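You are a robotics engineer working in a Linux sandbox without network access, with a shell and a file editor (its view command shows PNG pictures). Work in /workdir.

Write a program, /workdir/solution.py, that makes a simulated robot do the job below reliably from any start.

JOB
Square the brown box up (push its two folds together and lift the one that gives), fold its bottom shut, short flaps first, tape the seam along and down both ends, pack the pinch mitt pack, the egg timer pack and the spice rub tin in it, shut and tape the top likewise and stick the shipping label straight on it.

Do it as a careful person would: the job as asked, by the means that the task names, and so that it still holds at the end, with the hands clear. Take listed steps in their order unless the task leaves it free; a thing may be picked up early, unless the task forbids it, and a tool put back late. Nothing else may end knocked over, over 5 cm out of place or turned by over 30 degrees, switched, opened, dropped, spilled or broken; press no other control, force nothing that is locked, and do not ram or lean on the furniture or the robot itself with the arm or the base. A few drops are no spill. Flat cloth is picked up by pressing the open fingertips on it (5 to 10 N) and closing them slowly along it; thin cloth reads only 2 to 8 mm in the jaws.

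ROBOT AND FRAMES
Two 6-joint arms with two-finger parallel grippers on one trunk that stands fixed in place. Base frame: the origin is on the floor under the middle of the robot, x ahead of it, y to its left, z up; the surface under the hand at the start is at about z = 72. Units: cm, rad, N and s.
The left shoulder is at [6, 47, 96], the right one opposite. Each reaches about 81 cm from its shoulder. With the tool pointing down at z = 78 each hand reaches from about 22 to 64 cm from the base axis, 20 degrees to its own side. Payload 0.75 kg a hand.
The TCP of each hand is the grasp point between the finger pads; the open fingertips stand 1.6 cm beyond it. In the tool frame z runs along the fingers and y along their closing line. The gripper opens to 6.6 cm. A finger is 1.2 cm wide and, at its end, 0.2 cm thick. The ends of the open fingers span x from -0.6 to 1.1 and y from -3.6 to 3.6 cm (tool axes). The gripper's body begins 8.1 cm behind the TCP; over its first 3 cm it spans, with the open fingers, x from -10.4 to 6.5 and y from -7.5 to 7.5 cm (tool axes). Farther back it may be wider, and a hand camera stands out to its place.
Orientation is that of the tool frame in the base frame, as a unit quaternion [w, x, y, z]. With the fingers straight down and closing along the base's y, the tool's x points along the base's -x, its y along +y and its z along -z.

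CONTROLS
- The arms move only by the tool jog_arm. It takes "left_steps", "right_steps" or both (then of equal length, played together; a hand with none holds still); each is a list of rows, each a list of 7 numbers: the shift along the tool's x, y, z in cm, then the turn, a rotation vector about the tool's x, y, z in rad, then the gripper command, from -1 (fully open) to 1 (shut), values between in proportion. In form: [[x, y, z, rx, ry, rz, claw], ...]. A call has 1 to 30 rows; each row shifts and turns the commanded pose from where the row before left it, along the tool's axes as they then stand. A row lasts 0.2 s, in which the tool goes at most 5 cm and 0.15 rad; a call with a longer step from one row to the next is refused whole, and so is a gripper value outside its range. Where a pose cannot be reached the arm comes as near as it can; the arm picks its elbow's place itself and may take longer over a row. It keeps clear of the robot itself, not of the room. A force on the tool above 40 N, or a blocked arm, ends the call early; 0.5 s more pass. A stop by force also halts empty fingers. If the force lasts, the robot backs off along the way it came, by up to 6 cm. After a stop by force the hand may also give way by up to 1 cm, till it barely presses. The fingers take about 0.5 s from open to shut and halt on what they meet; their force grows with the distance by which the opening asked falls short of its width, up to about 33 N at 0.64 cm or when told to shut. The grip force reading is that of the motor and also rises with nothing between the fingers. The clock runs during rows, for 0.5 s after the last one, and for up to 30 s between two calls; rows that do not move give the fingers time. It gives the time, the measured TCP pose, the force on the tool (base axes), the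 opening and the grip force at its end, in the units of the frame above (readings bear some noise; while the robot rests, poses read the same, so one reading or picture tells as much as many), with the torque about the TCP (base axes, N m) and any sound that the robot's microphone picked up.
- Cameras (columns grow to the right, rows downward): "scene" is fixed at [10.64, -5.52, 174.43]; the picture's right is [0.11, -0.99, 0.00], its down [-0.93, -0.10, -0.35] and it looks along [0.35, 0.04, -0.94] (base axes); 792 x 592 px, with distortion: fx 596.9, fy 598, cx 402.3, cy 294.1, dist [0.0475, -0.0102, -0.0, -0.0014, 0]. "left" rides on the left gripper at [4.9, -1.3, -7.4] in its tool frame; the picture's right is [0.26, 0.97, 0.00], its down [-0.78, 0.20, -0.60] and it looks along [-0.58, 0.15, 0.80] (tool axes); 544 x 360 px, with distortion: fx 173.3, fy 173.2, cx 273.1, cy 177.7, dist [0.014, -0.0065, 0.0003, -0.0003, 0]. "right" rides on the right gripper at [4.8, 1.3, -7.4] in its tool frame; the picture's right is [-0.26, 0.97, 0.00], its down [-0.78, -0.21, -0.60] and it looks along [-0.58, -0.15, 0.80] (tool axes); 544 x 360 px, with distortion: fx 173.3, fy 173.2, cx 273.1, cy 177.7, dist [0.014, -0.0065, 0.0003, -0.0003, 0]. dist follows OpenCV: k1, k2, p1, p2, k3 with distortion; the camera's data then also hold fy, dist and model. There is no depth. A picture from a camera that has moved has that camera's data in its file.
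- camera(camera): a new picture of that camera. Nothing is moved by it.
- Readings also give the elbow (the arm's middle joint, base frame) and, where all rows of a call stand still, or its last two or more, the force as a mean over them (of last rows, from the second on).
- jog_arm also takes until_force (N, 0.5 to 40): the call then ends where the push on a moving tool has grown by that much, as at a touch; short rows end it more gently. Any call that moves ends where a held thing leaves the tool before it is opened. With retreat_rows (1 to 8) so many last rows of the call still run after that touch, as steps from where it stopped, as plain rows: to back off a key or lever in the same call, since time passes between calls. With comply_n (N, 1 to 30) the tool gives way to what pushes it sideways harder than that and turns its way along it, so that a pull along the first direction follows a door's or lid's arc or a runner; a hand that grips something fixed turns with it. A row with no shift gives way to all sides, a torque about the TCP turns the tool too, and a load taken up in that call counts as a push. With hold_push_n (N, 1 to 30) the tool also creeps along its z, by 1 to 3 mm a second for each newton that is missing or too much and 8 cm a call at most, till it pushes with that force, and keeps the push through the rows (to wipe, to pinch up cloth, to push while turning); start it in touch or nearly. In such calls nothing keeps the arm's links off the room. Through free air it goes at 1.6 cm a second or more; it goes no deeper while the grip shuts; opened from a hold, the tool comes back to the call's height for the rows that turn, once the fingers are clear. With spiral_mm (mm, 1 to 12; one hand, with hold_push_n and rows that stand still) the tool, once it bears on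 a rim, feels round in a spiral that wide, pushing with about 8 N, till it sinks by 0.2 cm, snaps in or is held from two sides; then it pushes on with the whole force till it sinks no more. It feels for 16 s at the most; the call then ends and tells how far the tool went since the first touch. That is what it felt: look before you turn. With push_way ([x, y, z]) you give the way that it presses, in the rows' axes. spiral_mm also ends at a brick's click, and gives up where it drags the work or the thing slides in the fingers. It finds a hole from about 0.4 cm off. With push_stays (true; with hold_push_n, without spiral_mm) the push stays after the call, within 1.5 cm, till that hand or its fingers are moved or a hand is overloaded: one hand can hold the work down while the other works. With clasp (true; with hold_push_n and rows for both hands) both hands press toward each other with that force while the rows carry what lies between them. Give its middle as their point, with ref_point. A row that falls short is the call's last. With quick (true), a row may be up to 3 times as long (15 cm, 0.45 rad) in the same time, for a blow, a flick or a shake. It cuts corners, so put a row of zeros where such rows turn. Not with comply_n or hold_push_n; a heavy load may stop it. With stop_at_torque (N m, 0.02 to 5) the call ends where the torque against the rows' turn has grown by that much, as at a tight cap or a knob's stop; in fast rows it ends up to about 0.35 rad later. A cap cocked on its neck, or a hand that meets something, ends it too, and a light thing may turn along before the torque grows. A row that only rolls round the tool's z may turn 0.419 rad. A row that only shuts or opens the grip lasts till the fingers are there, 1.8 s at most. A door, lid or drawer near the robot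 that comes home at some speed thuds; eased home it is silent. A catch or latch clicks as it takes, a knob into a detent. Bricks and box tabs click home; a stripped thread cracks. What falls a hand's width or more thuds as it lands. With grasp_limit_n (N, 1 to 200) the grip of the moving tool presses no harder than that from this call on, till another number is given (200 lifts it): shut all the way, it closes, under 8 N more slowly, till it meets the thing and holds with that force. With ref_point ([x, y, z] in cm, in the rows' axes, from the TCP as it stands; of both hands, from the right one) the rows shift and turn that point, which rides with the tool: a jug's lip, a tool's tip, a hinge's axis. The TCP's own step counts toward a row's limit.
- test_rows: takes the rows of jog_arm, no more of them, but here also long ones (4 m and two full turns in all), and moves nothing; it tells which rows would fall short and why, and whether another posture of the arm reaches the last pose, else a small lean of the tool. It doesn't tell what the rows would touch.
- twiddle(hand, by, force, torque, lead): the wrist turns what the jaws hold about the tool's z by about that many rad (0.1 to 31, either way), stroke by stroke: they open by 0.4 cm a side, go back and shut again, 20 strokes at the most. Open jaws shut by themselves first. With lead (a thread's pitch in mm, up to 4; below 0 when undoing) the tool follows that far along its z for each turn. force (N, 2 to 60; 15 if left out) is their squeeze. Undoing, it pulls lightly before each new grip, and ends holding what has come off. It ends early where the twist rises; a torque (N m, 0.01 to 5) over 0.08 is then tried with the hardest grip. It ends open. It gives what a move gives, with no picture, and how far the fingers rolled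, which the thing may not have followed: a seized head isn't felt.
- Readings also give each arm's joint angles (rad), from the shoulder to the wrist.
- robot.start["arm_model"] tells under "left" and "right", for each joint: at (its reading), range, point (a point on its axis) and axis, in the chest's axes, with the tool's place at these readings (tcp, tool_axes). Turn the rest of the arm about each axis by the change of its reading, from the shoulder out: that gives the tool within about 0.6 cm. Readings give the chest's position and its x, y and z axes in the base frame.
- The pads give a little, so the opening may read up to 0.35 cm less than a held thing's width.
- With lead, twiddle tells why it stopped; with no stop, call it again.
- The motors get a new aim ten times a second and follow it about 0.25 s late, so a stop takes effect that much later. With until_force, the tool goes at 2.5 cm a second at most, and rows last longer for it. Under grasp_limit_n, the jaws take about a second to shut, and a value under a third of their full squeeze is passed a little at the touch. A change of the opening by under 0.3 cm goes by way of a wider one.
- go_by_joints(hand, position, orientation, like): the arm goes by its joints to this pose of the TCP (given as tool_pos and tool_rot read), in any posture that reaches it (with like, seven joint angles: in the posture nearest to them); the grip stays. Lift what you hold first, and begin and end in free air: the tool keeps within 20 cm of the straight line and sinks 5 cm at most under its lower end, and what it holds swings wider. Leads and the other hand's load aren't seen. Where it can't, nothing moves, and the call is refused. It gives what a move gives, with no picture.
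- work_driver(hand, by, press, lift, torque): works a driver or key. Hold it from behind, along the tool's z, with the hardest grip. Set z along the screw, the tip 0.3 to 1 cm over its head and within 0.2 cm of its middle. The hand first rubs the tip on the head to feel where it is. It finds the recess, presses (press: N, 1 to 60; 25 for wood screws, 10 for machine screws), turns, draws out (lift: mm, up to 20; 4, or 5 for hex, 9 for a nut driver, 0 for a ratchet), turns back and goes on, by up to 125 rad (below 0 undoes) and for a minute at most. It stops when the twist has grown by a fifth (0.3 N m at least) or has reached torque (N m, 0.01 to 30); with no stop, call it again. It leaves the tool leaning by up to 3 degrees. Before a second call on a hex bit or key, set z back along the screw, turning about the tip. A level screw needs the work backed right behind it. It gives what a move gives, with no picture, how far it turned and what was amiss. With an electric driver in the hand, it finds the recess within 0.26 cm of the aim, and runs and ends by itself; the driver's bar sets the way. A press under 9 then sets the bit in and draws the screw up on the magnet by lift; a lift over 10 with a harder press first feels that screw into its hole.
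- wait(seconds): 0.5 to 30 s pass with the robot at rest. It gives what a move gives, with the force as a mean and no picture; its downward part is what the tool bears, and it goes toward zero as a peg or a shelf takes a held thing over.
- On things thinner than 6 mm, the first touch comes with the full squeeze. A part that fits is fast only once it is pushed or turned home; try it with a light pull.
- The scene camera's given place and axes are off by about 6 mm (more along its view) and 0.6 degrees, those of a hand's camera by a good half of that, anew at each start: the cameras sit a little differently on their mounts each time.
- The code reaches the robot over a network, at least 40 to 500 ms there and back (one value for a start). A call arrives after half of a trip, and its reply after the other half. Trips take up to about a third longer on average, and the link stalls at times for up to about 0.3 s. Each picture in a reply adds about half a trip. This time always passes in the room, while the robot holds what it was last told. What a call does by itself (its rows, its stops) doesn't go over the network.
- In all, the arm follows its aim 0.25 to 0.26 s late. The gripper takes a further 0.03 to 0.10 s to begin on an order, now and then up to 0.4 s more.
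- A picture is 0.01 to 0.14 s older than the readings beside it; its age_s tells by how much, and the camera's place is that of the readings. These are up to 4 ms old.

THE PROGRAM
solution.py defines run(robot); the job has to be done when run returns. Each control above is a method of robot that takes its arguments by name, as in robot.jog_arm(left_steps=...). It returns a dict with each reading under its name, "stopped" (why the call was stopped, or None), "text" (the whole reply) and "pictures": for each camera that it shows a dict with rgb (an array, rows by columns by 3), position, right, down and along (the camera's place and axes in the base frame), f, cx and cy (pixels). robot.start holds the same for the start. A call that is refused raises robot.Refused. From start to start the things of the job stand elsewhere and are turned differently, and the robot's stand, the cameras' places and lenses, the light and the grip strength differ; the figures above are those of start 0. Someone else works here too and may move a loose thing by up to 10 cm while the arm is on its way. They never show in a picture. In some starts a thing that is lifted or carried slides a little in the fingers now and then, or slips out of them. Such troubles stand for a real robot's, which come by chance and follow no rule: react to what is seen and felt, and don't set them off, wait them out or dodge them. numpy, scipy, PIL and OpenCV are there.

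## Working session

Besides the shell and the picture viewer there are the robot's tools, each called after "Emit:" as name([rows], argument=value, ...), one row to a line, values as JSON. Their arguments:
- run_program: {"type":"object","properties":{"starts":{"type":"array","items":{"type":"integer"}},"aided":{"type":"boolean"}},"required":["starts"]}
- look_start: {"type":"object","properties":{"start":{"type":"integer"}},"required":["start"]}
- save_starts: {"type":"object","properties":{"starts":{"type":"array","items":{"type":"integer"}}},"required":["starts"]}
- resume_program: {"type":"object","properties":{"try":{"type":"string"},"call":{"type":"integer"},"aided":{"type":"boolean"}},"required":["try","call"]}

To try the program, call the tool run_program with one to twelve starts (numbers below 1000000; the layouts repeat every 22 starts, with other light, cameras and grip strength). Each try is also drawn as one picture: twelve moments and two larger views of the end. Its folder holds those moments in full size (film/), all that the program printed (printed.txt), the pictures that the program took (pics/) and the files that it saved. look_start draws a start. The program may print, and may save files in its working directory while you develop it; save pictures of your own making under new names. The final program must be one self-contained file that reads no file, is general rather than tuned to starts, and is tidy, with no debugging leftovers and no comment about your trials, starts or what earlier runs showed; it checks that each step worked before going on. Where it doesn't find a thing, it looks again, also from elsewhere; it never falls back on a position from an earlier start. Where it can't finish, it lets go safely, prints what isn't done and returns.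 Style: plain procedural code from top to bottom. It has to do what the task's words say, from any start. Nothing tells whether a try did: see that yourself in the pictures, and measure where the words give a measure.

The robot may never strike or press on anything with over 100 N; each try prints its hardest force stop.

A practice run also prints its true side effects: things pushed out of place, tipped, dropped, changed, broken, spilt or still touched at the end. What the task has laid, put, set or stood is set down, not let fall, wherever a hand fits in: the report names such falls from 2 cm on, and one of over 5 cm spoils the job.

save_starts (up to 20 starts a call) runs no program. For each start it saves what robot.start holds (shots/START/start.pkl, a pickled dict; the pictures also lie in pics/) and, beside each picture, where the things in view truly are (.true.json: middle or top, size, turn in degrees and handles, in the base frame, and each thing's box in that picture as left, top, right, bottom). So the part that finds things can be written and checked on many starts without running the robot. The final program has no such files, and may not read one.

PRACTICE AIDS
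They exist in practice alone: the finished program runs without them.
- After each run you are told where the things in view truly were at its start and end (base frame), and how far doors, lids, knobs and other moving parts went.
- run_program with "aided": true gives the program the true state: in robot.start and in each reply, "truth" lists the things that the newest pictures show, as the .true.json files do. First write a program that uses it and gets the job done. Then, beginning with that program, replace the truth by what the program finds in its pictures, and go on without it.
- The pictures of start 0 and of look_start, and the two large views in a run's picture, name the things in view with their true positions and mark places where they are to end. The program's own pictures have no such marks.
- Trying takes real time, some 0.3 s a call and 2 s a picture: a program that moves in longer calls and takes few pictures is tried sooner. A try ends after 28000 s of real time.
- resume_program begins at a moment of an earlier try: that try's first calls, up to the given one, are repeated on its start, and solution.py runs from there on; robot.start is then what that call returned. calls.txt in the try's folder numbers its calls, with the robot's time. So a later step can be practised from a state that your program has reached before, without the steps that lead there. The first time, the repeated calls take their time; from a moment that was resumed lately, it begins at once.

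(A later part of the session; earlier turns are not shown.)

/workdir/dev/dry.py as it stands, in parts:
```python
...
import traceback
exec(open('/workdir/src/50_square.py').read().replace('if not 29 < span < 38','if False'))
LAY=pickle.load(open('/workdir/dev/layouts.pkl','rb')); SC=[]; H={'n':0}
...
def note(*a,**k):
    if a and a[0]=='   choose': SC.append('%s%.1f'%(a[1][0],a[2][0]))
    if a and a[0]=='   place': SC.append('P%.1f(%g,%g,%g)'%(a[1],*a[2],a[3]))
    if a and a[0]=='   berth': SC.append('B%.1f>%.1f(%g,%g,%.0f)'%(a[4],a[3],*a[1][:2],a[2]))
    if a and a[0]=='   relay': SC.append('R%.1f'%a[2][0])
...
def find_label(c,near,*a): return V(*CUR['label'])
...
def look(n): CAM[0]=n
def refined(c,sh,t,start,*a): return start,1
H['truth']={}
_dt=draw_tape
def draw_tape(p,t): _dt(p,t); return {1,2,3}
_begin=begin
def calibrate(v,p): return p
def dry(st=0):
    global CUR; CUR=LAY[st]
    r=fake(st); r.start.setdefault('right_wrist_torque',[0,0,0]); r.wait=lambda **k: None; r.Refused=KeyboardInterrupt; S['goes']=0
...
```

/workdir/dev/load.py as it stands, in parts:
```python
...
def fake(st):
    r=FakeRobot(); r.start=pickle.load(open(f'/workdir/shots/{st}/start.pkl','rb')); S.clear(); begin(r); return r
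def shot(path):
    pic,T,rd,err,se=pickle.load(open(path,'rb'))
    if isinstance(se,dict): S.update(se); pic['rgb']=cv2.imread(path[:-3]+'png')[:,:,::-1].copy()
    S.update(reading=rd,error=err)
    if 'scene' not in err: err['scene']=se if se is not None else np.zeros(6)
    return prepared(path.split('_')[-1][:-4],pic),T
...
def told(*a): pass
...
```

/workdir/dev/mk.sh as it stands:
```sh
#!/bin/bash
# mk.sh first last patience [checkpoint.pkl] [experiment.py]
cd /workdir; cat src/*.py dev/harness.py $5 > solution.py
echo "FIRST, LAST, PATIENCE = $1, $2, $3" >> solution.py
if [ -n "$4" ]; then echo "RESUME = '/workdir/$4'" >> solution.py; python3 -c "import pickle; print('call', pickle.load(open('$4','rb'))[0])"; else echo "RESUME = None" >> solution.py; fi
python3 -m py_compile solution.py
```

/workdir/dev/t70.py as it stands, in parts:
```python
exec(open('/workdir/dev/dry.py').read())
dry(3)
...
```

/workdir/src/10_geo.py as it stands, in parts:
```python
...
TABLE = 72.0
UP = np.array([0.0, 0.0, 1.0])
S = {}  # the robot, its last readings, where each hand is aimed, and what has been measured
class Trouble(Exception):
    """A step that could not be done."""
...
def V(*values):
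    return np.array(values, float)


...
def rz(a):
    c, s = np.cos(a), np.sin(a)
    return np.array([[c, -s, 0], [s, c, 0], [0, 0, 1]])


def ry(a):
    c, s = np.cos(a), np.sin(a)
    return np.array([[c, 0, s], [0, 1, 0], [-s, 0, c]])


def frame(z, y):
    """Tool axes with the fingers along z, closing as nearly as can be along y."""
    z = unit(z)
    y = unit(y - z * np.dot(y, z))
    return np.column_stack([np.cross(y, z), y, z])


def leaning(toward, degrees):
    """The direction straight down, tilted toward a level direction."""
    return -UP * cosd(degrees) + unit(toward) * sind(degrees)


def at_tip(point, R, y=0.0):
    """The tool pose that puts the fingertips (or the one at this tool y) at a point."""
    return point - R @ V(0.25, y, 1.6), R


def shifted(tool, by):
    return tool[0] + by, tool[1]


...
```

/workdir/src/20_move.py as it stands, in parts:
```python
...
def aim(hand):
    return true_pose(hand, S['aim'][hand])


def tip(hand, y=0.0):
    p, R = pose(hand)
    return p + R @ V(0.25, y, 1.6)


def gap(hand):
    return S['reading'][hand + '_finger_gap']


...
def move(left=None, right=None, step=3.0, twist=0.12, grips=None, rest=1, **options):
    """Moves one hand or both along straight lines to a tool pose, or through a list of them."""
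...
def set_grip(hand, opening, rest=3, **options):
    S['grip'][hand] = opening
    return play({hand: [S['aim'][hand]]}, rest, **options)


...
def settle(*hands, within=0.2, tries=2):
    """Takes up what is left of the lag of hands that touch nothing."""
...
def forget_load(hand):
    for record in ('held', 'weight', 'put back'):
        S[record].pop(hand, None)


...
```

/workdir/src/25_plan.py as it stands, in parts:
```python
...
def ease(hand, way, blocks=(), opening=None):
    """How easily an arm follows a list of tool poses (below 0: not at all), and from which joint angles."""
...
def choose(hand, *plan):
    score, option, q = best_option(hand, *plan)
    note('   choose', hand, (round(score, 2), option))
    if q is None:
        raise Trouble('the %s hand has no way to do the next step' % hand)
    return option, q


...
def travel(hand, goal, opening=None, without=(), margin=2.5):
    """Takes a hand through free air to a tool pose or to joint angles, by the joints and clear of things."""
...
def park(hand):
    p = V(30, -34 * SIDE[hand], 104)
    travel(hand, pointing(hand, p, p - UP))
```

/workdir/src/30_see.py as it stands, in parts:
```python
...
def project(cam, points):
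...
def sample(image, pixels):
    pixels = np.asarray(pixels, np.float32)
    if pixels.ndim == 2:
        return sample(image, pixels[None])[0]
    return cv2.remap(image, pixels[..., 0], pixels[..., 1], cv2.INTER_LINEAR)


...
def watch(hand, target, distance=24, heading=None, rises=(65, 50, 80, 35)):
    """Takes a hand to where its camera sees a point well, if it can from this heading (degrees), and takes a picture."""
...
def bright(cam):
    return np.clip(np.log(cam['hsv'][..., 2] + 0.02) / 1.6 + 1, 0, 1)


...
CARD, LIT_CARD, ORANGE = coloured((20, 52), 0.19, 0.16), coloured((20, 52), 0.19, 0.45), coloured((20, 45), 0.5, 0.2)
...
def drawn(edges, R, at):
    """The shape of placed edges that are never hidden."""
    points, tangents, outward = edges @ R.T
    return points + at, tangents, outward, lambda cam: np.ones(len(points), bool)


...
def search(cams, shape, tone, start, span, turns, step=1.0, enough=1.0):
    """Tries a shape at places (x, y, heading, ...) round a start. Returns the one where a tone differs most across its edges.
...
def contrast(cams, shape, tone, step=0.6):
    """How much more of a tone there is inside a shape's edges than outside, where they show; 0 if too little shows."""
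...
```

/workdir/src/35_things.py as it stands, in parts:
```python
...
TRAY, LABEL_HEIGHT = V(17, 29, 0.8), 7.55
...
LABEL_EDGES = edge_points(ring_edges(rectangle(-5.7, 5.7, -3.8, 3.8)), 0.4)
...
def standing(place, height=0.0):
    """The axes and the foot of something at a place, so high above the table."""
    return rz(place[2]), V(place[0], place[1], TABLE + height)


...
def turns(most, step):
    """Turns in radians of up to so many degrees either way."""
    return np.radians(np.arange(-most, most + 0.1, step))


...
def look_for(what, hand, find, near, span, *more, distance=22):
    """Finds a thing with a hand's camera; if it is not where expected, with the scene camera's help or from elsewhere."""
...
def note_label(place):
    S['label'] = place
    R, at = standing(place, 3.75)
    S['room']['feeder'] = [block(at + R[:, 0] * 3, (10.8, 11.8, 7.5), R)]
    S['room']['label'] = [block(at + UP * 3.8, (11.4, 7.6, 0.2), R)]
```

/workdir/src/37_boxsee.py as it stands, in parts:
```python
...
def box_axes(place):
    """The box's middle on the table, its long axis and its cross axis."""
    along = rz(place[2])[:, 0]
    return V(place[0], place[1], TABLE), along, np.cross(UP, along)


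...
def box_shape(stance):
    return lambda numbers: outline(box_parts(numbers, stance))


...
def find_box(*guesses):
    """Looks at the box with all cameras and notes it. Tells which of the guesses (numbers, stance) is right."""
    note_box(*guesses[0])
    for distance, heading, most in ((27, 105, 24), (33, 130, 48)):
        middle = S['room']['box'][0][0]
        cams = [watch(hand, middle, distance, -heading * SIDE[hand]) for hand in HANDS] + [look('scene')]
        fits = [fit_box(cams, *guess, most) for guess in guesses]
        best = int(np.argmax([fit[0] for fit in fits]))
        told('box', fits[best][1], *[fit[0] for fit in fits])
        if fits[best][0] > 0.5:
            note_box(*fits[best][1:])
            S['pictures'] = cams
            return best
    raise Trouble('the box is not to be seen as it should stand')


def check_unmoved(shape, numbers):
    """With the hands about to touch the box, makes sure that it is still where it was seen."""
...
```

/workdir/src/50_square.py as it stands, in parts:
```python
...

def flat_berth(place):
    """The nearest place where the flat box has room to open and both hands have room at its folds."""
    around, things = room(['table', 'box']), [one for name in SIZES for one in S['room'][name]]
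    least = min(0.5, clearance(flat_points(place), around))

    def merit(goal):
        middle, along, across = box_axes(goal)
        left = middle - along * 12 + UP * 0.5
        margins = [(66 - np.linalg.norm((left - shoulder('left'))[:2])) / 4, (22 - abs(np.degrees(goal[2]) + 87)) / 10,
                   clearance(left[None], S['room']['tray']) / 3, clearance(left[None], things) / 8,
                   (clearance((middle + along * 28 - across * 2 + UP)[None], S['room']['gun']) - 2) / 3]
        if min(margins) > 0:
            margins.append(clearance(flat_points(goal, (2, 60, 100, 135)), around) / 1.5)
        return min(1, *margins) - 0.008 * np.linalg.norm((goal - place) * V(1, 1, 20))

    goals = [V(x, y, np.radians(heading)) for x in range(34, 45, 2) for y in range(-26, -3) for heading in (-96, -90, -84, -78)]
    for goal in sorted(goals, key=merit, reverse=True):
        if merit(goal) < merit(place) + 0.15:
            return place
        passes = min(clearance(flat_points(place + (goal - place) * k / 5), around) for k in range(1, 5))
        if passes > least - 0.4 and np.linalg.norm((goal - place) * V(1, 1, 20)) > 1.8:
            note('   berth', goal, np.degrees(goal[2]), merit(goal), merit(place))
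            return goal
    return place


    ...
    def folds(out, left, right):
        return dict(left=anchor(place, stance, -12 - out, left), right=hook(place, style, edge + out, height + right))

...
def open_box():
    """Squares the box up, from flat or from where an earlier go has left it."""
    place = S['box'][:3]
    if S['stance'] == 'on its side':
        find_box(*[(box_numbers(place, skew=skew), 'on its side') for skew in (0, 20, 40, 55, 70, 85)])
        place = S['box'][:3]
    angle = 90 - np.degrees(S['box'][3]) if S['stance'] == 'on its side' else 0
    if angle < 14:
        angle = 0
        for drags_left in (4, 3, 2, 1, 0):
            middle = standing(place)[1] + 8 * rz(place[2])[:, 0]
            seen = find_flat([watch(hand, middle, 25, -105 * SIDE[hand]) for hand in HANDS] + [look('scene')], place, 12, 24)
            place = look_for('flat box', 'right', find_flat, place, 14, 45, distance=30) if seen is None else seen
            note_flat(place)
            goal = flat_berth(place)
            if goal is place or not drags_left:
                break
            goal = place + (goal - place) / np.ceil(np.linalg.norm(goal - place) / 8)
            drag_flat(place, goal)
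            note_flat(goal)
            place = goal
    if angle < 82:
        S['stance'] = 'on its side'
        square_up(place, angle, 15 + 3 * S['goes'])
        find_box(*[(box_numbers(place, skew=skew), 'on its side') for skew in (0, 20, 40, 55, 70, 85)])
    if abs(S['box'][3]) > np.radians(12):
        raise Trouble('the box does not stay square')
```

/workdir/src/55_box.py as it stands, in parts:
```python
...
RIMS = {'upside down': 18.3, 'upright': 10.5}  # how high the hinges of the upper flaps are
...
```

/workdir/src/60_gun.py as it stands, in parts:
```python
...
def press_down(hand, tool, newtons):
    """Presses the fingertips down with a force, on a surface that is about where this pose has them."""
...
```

View /workdir/view/v.png

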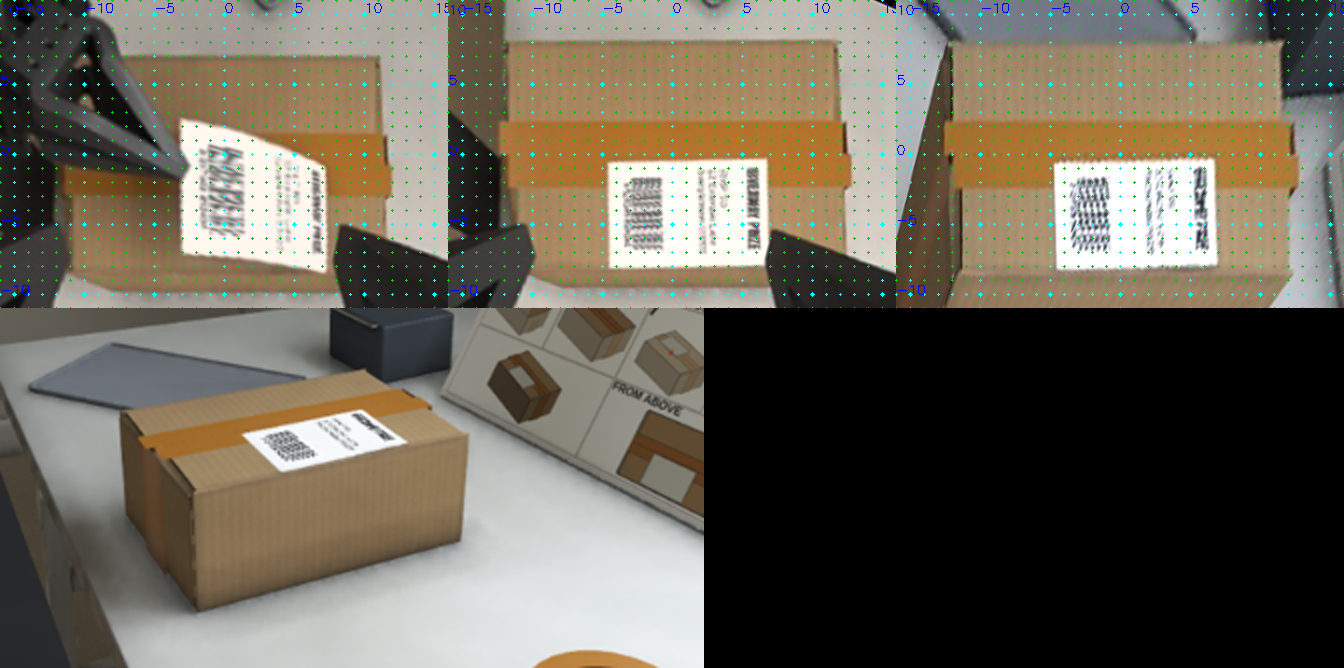

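```bash
cd /workdir && grep -h "saw .* label" runs/08[12]*/log.txt | sed -E 's/.*ERR//; s/ +/ /g' | tr '\n' ';'; echo; sed -n 103,121p src/30_see.py; sed -n 211,247p src/30_see.py; cat src/65_pack.py | grep -v '^$'; sed -n 81,89p src/35_things.py
```

```text
 [-0.44 -0.26 -0.83] [0.98 0.4 ] ; [-0.26 0.42 0.32] [0.99 0.42] ; [-1.49 1.28 20.14] [0.13 0.16] ; [ 0.04 -0.33 0.15] [1. 0.56] ; [-0.27 0.15 -0.24] [0.98 0.34] ; [-0.55 0.2 -0.38] [0.99 0.46] ; [-0.22 0.09 -0.03] [1.01 0.51] ; [-0.52 -0.79 -0.54] [1. 0.37] ; [-0.46 -0.26 -0.9 ] [0.98 0.4 ] ; [-0.26 0.44 0.48] [0.99 0.43] ; [-0.31 0.26 -0.09] [1. 0.21] ; [-0.54 0.18 -0.46] [0.99 0.46] ; [-0.57 0.17 -0.46] [0.99 0.41] ; [-1.43 1. 2.26] [0.96 0.48] ; [-1.07 0.6 -0.92] [] ; [-0.27 0.09 0.1 ] [0.99 0.51] ; [-0.53 -0.8 -0.57] [0.99 0.38] ;
def coloured(hues, pale, dark=0.08):
    """A function that tells for each pixel how well it has a hue in this range and is neither paler nor darker."""
    def tone(cam):
        h, s, v = np.moveaxis(cam['hsv'], -1, 0)
        return ((h - hues[0]) % 360 <= (hues[1] - hues[0]) % 360) * np.clip((s - pale) / 0.1, 0, 1) * (v > dark)
    return tone


def bright(cam):
    return np.clip(np.log(cam['hsv'][..., 2] + 0.02) / 1.6 + 1, 0, 1)


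def dim(cam):
    return 1 - bright(cam)


RED, BLUE, GREEN = coloured((340, 19), 0.18), coloured((185, 230), 0.16), coloured((65, 160), 0.14)
CARD, LIT_CARD, ORANGE = coloured((20, 52), 0.19, 0.16), coloured((20, 52), 0.19, 0.45), coloured((20, 45), 0.5, 0.2)

def search(cams, shape, tone, start, span, turns, step=1.0, enough=1.0):
    """Tries a shape at places (x, y, heading, ...) round a start. Returns the one where a tone differs most across its edges.

    No edge counts for more than a difference that is enough.
    """
    xs, ys = (np.arange(-np.ceil(half / step), np.ceil(half / step) + 1) * step for half in np.broadcast_to(span, 2))
    shifts = V(*[(x, y, 0) for x in xs for y in ys])
    images = [np.dstack([tone(cam), cam['free']]).astype(np.float32) for cam in cams]
    best = (-np.inf, None)
    for by in turns:
        numbers = start + np.eye(len(start))[2] * by
        points, tangents, outward, seen_by = shape(numbers)
        score = -1e-4 * np.linalg.norm(shifts, axis=1)
        for cam, image in zip(cams, images):
            use = np.flatnonzero(seen_by(cam) & ((points - cam['position']) @ cam['along'] > 2))
            use = use[::max(1, round(len(use) / 50))]
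            if len(use):
                out = sideways(cam, points[use], tangents[use], outward[use]) * step * 0.8
                inner, outer = (sample(image, project(cam, shifts[:, None] + points[use] + side)) for side in (-out, out))
                score = score + (np.clip(inner[..., 0] - outer[..., 0], -enough, enough) * inner[..., 1] * outer[..., 1]).mean(1)
        numbers[:2] += shifts[score.argmax(), :2]
        best = max(best, (score.max(), numbers), key=lambda entry: entry[0])
    return best[1]


def contrast(cams, shape, tone, step=0.6):
    """How much more of a tone there is inside a shape's edges than outside, where they show; 0 if too little shows."""
    points, tangents, outward, seen_by = shape
    total = weight = 0.0
    for cam in cams:
        image, out = np.dstack([tone(cam), cam['free']]).astype(np.float32), sideways(cam, points, tangents, outward) * step
        inner, outer = (sample(image, project(cam, points + side)) for side in (-out, out))
        shows = inner[:, 1] * outer[:, 1] / max(1, seen_by(cam).sum()) * seen_by(cam)
        total, weight = total + shows @ (inner[:, 0] - outer[:, 0]), weight + shows.sum()
    return total / max(weight, 0.4)


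# ---------------------------------------------------------------- packing
# Where each thing goes: how far across the box, how high, and the hand's lean. They stay clear of the short flaps' swing.
BERTHS = {'spice rub tin': (-3.8, 0.6, 29), 'egg timer pack': (3.8, 0.6, 28), 'pinch mitt pack': (-0.3, 4.5, 8)}
def thing_points(name, place):
    grid = V(*[(x, y, z) for x in (-0.5, 0, 0.5) for y in (-0.5, 0, 0.5) for z in (0, 1)])
    return grid * SIZES[name] @ rz(place[2]).T + place[[0, 1, 3]]
def thing_grasp(name, place, lean):
    """The tool pose that holds a thing by its long sides, the hand leaning toward the thing's heading."""
    toward = rz(place[2])[:, 0]
    return at_tip(V(place[0], place[1], place[3] + SIZES[name][2] - 2.1), frame(leaning(-toward, lean), np.cross(toward, UP)))
def best_grasp(hand, name, place, leans):
    """The ease of the best way for a hand to take a thing, the turn of the thing's heading for it, and the hand's lean."""
    blocks = room([name])
    return max((ease(hand, from_above(thing_grasp(name, place + V(0, 0, by, 0), lean)), blocks, 6.6)[0] - 0.002 * abs(lean), by, lean)
               for by in np.radians(range(0, 360, 30 if 'tin' in name else 180)) for lean in leans)
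def take_thing(hand, name, lean):
    """Picks a thing up, with this lean of the hand."""
    def grasp(place):
        score, by, _ = best_grasp(hand, name, place, [lean])
        if score <= 0:
            raise Trouble('the %s hand cannot get at the %s' % (hand, name))
        return thing_grasp(name, place + V(0, 0, by, 0), lean), place + V(0, 0, by, 0)
    def above(place):
        note_thing(name, place)
        return ease(hand, from_above(grasp(place)[0]), room([name]), 6.6)[1], 6.6
    tool, place = grasp(hover_over(name, hand, above, find_thing, S[name], name))
    move(**{hand: shifted(tool, UP * 3.5)}, step=1.5)
    settle(hand, within=0.12)
    move(**{hand: tool}, step=1)
    set_grip(hand, 0)
    show('at thing', [hand])
    check_grip(hand, name, SIZES[name][1] - 0.7, SIZES[name][1] + 0.3)
    del S['room'][name]
    S['held'][hand] = (thing_points(name, place) - tool[0]) @ tool[1]
    S['put back'][hand] = lambda: set_thing(hand, name, place, lean)
    move(**{hand: shifted(tool, UP * 8)}, step=1.5)
    check_grip(hand, name, SIZES[name][1] - 0.7, SIZES[name][1] + 0.3)
def set_thing(hand, name, place, lean, height=9):
    """Sets the held thing down, coming from a height."""
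    way = from_above(thing_grasp(name, place + V(0, 0, 0, 0.15), lean), height)
    travel(hand, ease(hand, way)[1])
    settle(hand)
    check_grip(hand, name, SIZES[name][1] - 0.7, SIZES[name][1] + 0.3)
    move(**{hand: shifted(way[1], UP * 1.5)}, step=1.5)
    move(**{hand: way[1]}, step=0.5)
    show('set', [hand])
    forget_load(hand)
    set_grip(hand, 6.6)
    note_thing(name, place)
    move(**{hand: way[0]}, step=1.5)
def relay_place(name):
    """A free place where the left hand can set a thing down and the right can take it, and the left hand's lean."""
    blocks, best = room([name]), (0, None, None)
    leans = {lean: best_grasp('left', name, S[name], [lean])[0] for lean in (0, 15, 30, 42, -15)}
    for x, y in sorted(itertools.product(range(30, 52, 3), range(-15, 13, 3)), key=lambda p: np.hypot(p[0] - 36, p[1] + 2)):
        for heading in np.radians(range(0, 360, 30)):
            spot = V(x, y, heading, TABLE)
            on_table = cv2.pointPolygonTest(S['known table'], (x, y), True) > 4
            if not on_table or clearance(thing_points(name, spot), room([name, 'table'])) < 1.5:
                continue
            takes = best_grasp('right', name, spot, [BERTHS[name][2]])[0]
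            for lean, picks in leans.items():
                if min(takes, picks) > best[0] + 0.03:
                    sets = ease('left', from_above(thing_grasp(name, spot, lean)), blocks, 6.6)[0]
                    best = max(best, (min(takes, picks, sets), spot, lean), key=lambda entry: entry[0])
        if best[0] > 0.48:
            break
    note('   relay', name, best)
    if best[1] is None:
        raise Trouble('there is no place to pass the %s on' % name)
    return best[1:]
def berth(name, box):
    """A thing's place in the box. The hand leans toward the box's middle."""
    middle, _, across = box_axes(box)
    side, height, _ = BERTHS[name]
    return V(*(middle + across * side)[:2], box[2] - np.sign(side) * np.pi / 2, TABLE + height)
def make_room_to_pack():
    """Slides the open box to the right, so that things can be passed from hand to hand on the table beside it."""
    def ease_at(place):
        ways = [from_above(thing_grasp(name, berth(name, place), BERTHS[name][2]), 21 - BERTHS[name][1]) for name in BERTHS]
        return min(ease('right', way, room(['box']), 6.6)[0] + 0.3 for way in ways)
    if S['goes']:
        find_box((S['box'], S['stance']))
    tray = footprint(S['tray'], TRAY[0] / 2, TRAY[0] / 2, TRAY[1] / 2)[:, 1].min()
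    bring_box(best_place(V(38, min(tray - 27, -17), 0), (36, 38), range(-32, -14), (0,), ease_at, 3.5), 2, 6)
def pack(name):
    """Puts a thing in the box; the left hand passes it on if the right cannot reach it."""
    lean = BERTHS[name][2]
    if S['goes']:
        find_box((S['box'], S['stance']))
        note_thing(name, look_for(name, HANDS[S[name][1] < 0], find_thing, S[name], 14, name))
    if best_grasp('right', name, S[name], [lean])[0] < 0.45:
        park('right')
        spot, left_lean = relay_place(name)
        take_thing('left', name, left_lean)
        set_thing('left', name, spot, left_lean)
    park('left')
    take_thing('right', name, lean)
    set_thing('right', name, berth(name, S['box']), lean, 21 - BERTHS[name][1])
    del S['room'][name]
    state('packed', 'right', 'scene')
    told(name, S[name])
def find_thing(cams, near, span, name):
    plain, is_round = thing_shape(name, False), 'tin' in name
    place = search(cams, plain, TONES[name], near, span, turns(0 if is_round else 80, 20), 1.4)
    place = search(cams, plain, TONES[name], place, 2, turns(0 if is_round else 15, 5), 0.5)
    place, match = refined(cams, thing_shape(name), TONES[name], place, (1, 1, 0.1, 0.1), 0.8)
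    told(name, place, match, contrast(cams, plain(place), TONES[name]))
    return place if match > 0.45 and contrast(cams, plain(place), TONES[name]) > 0.25 else None
```

```bash
cd /workdir && dev/L 082 3 10 12 170 | grep -vE "choose" | head -50
```

```text
=== 10 pack the spice rub tin go 0 call 498 t1177 cpu 42
 relay spice rub tin (np.float64(0.6074185237326524), array([36., -3., 0., 72]), -15)
 saw [502] spice rub tin [34.95 28.8 -0.44] ERR [-0.55 0 -41.44] [1 1] 
at thing [506] l tip [34.88 28.82 74.14] lag [-0.07 0.02 -0.06] [0 0 0] F [-2 2 5] gap 5.42
set [511] l tip [36 -2.68 73.8 ] lag [0.01 0.31 -0.25] [1 0 -0] F [-6 12 4] gap 5.42
 saw [517] spice rub tin [36.01 -2.55 0.95] ERR [0.21 0.35 19.95] [0.73 0.35] 
at thing [521] r tip [36.13 -2.11 73.93] lag [0.1 0.42 0.02] [1 -1 1] F [-4 -7 5] gap 5.39
set [526] r tip [38.22 -24.69 74.71] lag [0.25 -0.13 0.06] [-0 0 0] F [-8 -8 4] gap 5.39
# packed [530] t1248 lw:88 | ([38.1, -29.0, 77.2], 179.0, 90)
 saw [530] spice rub tin [37.98 -24.55 89.23] ERR [-0.22 0.45 -9.77] [] 
=== 11 pack the egg timer pack go 0 call 530 t1248 cpu 44
 relay egg timer pack (np.float64(0.5277921976093163), array([36., 0., 0., 72]), 0)
 saw [535] egg timer pack [41.08 21.81 40.84] ERR [-0.42 0.01 -0.16] [1 1] 
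at thing [540] l tip [40.89 21.87 73.92] lag [-0.2 0.07 0.09] [-0 -0 0] F [1 -1 6] gap 4.84
set [544] l tip [35.74 0.19 73.59] lag [-0.25 0.18 -0.06] [0 0 -0] F [-8 11 5] gap 4.84
 saw [551] egg timer pack [35.6 0.39 0.12] ERR [0.2 0.29 0.12] [0.83 0.61] 
at thing [556] r tip [35.79 0.78 73.73] lag [0.18 0.38 0.25] [0 -1 0] F [-3 -8 4] gap 4.85
set [561] r tip [37.83 -16.98 74.33] lag [-0.24 -0.02 0.08] [0 0 -0] F [-8 -5 6] gap 4.85
# packed [565] t1323 lw:88 | ([38.1, -29.0, 77.2], 179.0, 90)
 saw [565] egg timer pack [38.08 -16.96 -90.77] ERR [0.18 0.64 0.23] [] 
=== 12 pack the pinch mitt pack go 0 call 565 t1323 cpu 44
 relay pinch mitt pack (np.float64(0.6118621437328629), array([36., -3., 0., 72]), -15)
 saw [569] pinch mitt pack [48.13 15.73 32.9 ] ERR [-0.27 0.23 -0.1 ] [1 1] 
at thing [572] l tip [48.14 15.74 74.19] lag [0.01 0.02 -0.05] [-0 0 -0] F [0 -0 5] gap 5.04
set [578] l tip [35.96 -2.81 73.93] lag [-0.04 0.18 -0.12] [0 0 -0] F [-6 11 4] gap 5.04
 saw [584] pinch mitt pack [35.9 -2.71 0.41] ERR [-0 0.19 -0.59] [1 1] 
at thing [589] r tip [35.88 -2.69 74.13] lag [-0.02 0.02 0.25] [0 -0 -0] F [6 8 6] gap 5.04
set [595] r tip [37.95 -21.14 78.53] lag [-0.09 -0.09 -0.02] [0 -0 0] F [2 2 5] gap 5.04
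# packed [599] t1398 lw:88 | ([38.1, -29.0, 77.2], 179.0, 90)
 saw [599] pinch mitt pack [38.03 -21.05 89.23] ERR [0.13 0.15 -0.77] [] 
```

```bash
cd /workdir && cat > src/70_label.py <<'E'


# ---------------------------------------------------------------- the label

def label_grasp(point, heading, style):
    """The tool pose that pinches the near end of a label at a point, one finger above it and one below."""
    swing, side = style
    return at_tip(point, rz(heading) @ ry(np.radians(22)) @ frame(rz(np.radians(swing))[:, 0], UP * side))


def peeling_way(place, style):
    R, middle = standing(place, LABEL_HEIGHT)
    pinch = label_grasp(middle - R[:, 0] * 4.0, place[2], style)
    pulls = ((0, 0), (3, 1), (7, 3), (14, 8))
    return [shifted(pinch, -pinch[1][:, 2] * 5)] + [shifted(pinch, UP * up - R[:, 0] * back) for back, up in pulls]


def label_spot(side):
    """The middle of the label on the right (-1) or the left (1) flap."""
    middle, _, across = box_axes(S['box'])
    return middle + across * side * 3.9 + UP * (RIMS['upright'] + 0.1)


def laying_way(side, style):
    """Tool poses that lower the label's held end while its far end rests on the box."""
    along = box_axes(S['box'])[1]
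    return [label_grasp(label_spot(side) + along * (5.7 - np.sqrt(10.1 ** 2 - h * h)) + UP * h, S['box'][2], style)
            for h in (7, 6, 5, 4, 3, 2, 1, 0.6)]


def take_label():
    """Pinches the label's free end with the left hand, peels it off the feeder and holds it over the box."""
    park('right')
    place = look_for('label', 'left', find_label, S['label'], 12)
    note_label(place)
    styles = [(swing, side) for swing in (-30, -38, -45, -20, -53) for side in (1, -1)]
    style, q = choose('left', lambda style: peeling_way(place, style) + laying_way(0, style), styles, ['label', 'box'], 2.6)
    way = peeling_way(place, style)
    travel('left', q, 2.6)
    settle('left')
    seen = find_label([look('left')], place, 12)
    if seen is not None and np.hypot(*(seen - place)[:2]) > 3:
        raise Trouble('the label has been moved')
    move(left=way[1], step=0.8)
    settle('left')
    set_grip('left', 0)
    move(left=way[2:4], step=0.5)
    move(left=way[4], step=1)
    side = -1 if ease('left', laying_way(-1, style))[0] > 0.3 else 1
    move(left=laying_way(side, style)[0], step=2)
    _, along, across = box_axes(S['box'])
    patch = V(*[tip('left') + along * a + across * b - UP * 0.45 * a for a in range(1, 8) for b in range(-2, 3)])
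    cam = watch('right', label_spot(side) + UP * 3, 20, -90)
    white = np.mean(sample((1 - CARD(cam)).astype(np.float32) * bright(cam), project(cam, patch)))
    note('   label in hand', white, gap('left'))
    if white < 0.35:
        raise Trouble('the label is not in the hand')
    p, R = aim('left')
    S['held']['left'], S['label side'], S['label style'] = (patch - p) @ R, side, style


def stick_label():
    """Lays the label along the box and presses it on with the right hand."""
    if S['goes']:
        find_box((S['box'], S['stance']))
    spot, (_, along, across) = label_spot(S['label side']), box_axes(S['box'])

    def dab(ahead, height):
        return at_tip(spot + along * ahead + UP * height, frame(leaning(across, 25), along))

    def stuck(place):
        return drawn(LABEL_EDGES, *standing(place, spot[2] - TABLE))

    if 'left' in S['held']:
        way = laying_way(S['label side'], S['label style'])
        travel('left', way[0])
        check_unmoved(box_shape(S['stance']), S['box'])
        settle('left')
        forget_load('left')
        move(left=way[1:], step=0.4)
    travel('right', dab(2.5, 5), 2.4)
    settle('right')
    press_down('right', dab(2.5, 0), 7)
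    if gap('left') < 0.5:
        set_grip('left', 1.0)
        move(left=shifted(aim('left'), -along * 4 + UP * 0.8), step=0.3)
        move(left=shifted(aim('left'), -along * 2 + across * 8 + UP * 6), step=1)
    park('left')
    for last, ahead in ((2.5, 0), (0, -3.4), (-3.4, 3.4)):
        move(right=[dab(last, 2), dab(ahead, 2)], step=1)
        press_down('right', dab(ahead, 0), 7)
    move(right=dab(3.4, 8), step=1)
    cams = [watch('right', spot, 18, -90)]
    place, match = refined(cams, stuck, bright, search(cams, stuck, bright, V(*spot[:2], S['box'][2]), 4, turns(24, 4), 0.5))
    told('label', place, match, contrast(cams, stuck(place), bright), *(place[:2] - spot[:2]), np.degrees(place[2] - S['box'][2]))
    if match < 0.5 or abs(place[2] - S['box'][2]) > np.radians(8):
        raise Trouble('the label is not straight on the box')
E
python3 - <<'E'
def sub(f,a,b,n=1):
    s=open(f).read(); assert s.count(a)>=1,(f,a); open(f,'w').write(s.replace(a,b) if n==0 else s.replace(a,b,n))
q='src/50_square.py'
sub(q,'''def flat_berth(place):
    """The nearest place where the flat box has room to open and both hands have room at its folds."""''','''def flat_berth(place, gain):
    """The nearest place where the flat box has room to open and both hands have room at its folds, if it gains so much."""''')
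sub(q,"merit(place) + 0.15","merit(place) + gain")
sub(q,"goal = flat_berth(place)","goal = flat_berth(place, 0.55 if S['goes'] else 0.75 - 0.15 * drags_left)")
sub('src/37_boxsee.py',"            S['pictures'] = cams\n","")
sub('dev/dry.py',"H['truth']={}\n","H['truth']={}\nexec(open('/workdir/src/60_gun.py').read().replace('if missing < 1.2','if True'))\nexec(open('/workdir/src/70_label.py').read().replace('white = np','white = 1 or np').replace('place, match = refined(cams, stuck, bright, search(','place, match = (V(0,0,S[\"box\"][2]),1) or (cams,(').replace('told(','0 and told('))\n")
E
cat > dev/t74.py <<'E'
exec(open('/workdir/dev/load.py').read()); fake(3)
cam,T=shot('runs/082_start3/0775_right.pkl'); _,along,across=box_axes(S['box'])
patch = V(*[tip('left') + along * a + across * b - UP * 0.45 * a for a in range(1, 8) for b in range(-2, 3)])
w=lambda cam,patch: np.mean(sample((1 - CARD(cam)).astype(np.float32) * bright(cam), project(cam, patch)))
print(w(cam,patch), w(cam,patch+across*7))
cam,T=shot('runs/082_start3/0796_right.pkl'); spot=label_spot(-1); cams=[cam]
stuck=lambda place: drawn(LABEL_EDGES, *standing(place, spot[2] - TABLE))
for sp in (spot,label_spot(1)+across*3):
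  place, match = refined(cams, stuck, bright, search(cams, stuck, bright, V(*sp[:2], S['box'][2]), 4, turns(24, 4), 0.5)); print(place[:2],np.degrees(place[2]),match,contrast(cams, stuck(place), bright))
E
python3 dev/t74.py; dev/dryall
```

```text
0.9151776 0.18047972
[ 42.54 -18.32] 2.131140789120531 1.0123456790123457 0.21292908154826673
[37.72 -5.62] 34.586472980752745 0.06808510638297872 0.03625026789117367
Traceback (most recent call last):
  File "/workdir/dev/t51.py", line 2, in <module>
    for st in map(int,sys.argv[1:]): dry_all(st)
                                     ~~~~~~~^^^^
  File "<string>", line 41, in dry_all
  File "/workdir/src/70_label.py", line 54, in take_label
    white = np.mean(sample((1 - CARD(cam)).astype(np.float32) * bright(cam), project(cam, patch)))
                                ~~~~^^^^^
  File "/workdir/src/30_see.py", line 106, in tone
    h, s, v = np.moveaxis(cam['hsv'], -1, 0)
                          ~~~^^^^^^^
TypeError: 'NoneType' object is not subscriptable
Traceback (most recent call last):
  File "/workdir/dev/t51.py", line 2, in <module>
    for st in map(int,sys.argv[1:]): dry_all(st)
                                     ~~~~~~~^^^^
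  File "<string>", line 41, in dry_all
  File "/workdir/src/70_label.py", line 54, in take_label
    white = np.mean(sample((1 - CARD(cam)).astype(np.float32) * bright(cam), project(cam, patch)))
                                ~~~~^^^^^
  File "/workdir/src/30_see.py", line 106, in tone
    h, s, v = np.moveaxis(cam['hsv'], -1, 0)
                          ~~~^^^^^^^
TypeError: 'NoneType' object is not subscriptable
```

```bash
cd /workdir && sed -i "s#^def calibrate(v,p): return p#exec(open('/workdir/src/90_run.py').read())\ndef calibrate(v,p): return p#" dev/dry.py && dev/dryall; dev/mk.sh 0 17 4
```

```text
0 5s 2:B-0.0>0.8(40,-10,-90)
1 6s 3:P1.0(38,-10,-88)
2 6s 3:P1.0(38,-13,-88)
3 7s 2:B0.7>1.0(42,-10,-78)
4 7s 2:B0.6>1.0(36,-9,-90)
5 6s 2:B0.4>1.0(38,-8,-90)
6 6s 3:P1.0(38,-10,-88)
7 6s 2:B-0.7>0.7(34,-7,-90) r0.5
8 6s 2:B0.8>1.0(42,-10,-96)
9 6s 2:B0.7>1.0(38,-17,-90) | 8:l0.3
10 8s 2:B-0.1>0.9(38,-14,-84)
11 5s 3:P1.0(38,-10,-88)
12 6s 2:B0.2>1.0(44,-8,-84)
13 7s 2:B-0.3>1.0(44,-12,-96)
14 9s 2:B-2.2>1.0(40,-18,-78) | 11:R0.4
15 8s 2:B-0.1>1.0(40,-17,-84)
16 6s 3:P1.0(38,-15,-88)
17 6s 2:B-0.2>0.9(38,-14,-90)
18 6s 2:r0.0
19 6s 3:P1.0(38,-14,-88)
20 15s 2:B-0.8>0.6(34,-21,-90) l0.3 B-3.1>0.7(34,-21,-90) l0.5 | 3:P0.7(35,-20,-82) r0.5 | 8:l0.2 | 11:R0.3 | 13:P0.6(35,-20,-82) r0.5
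21 7s 2:B-1.5>0.9(38,-18,-90)
```

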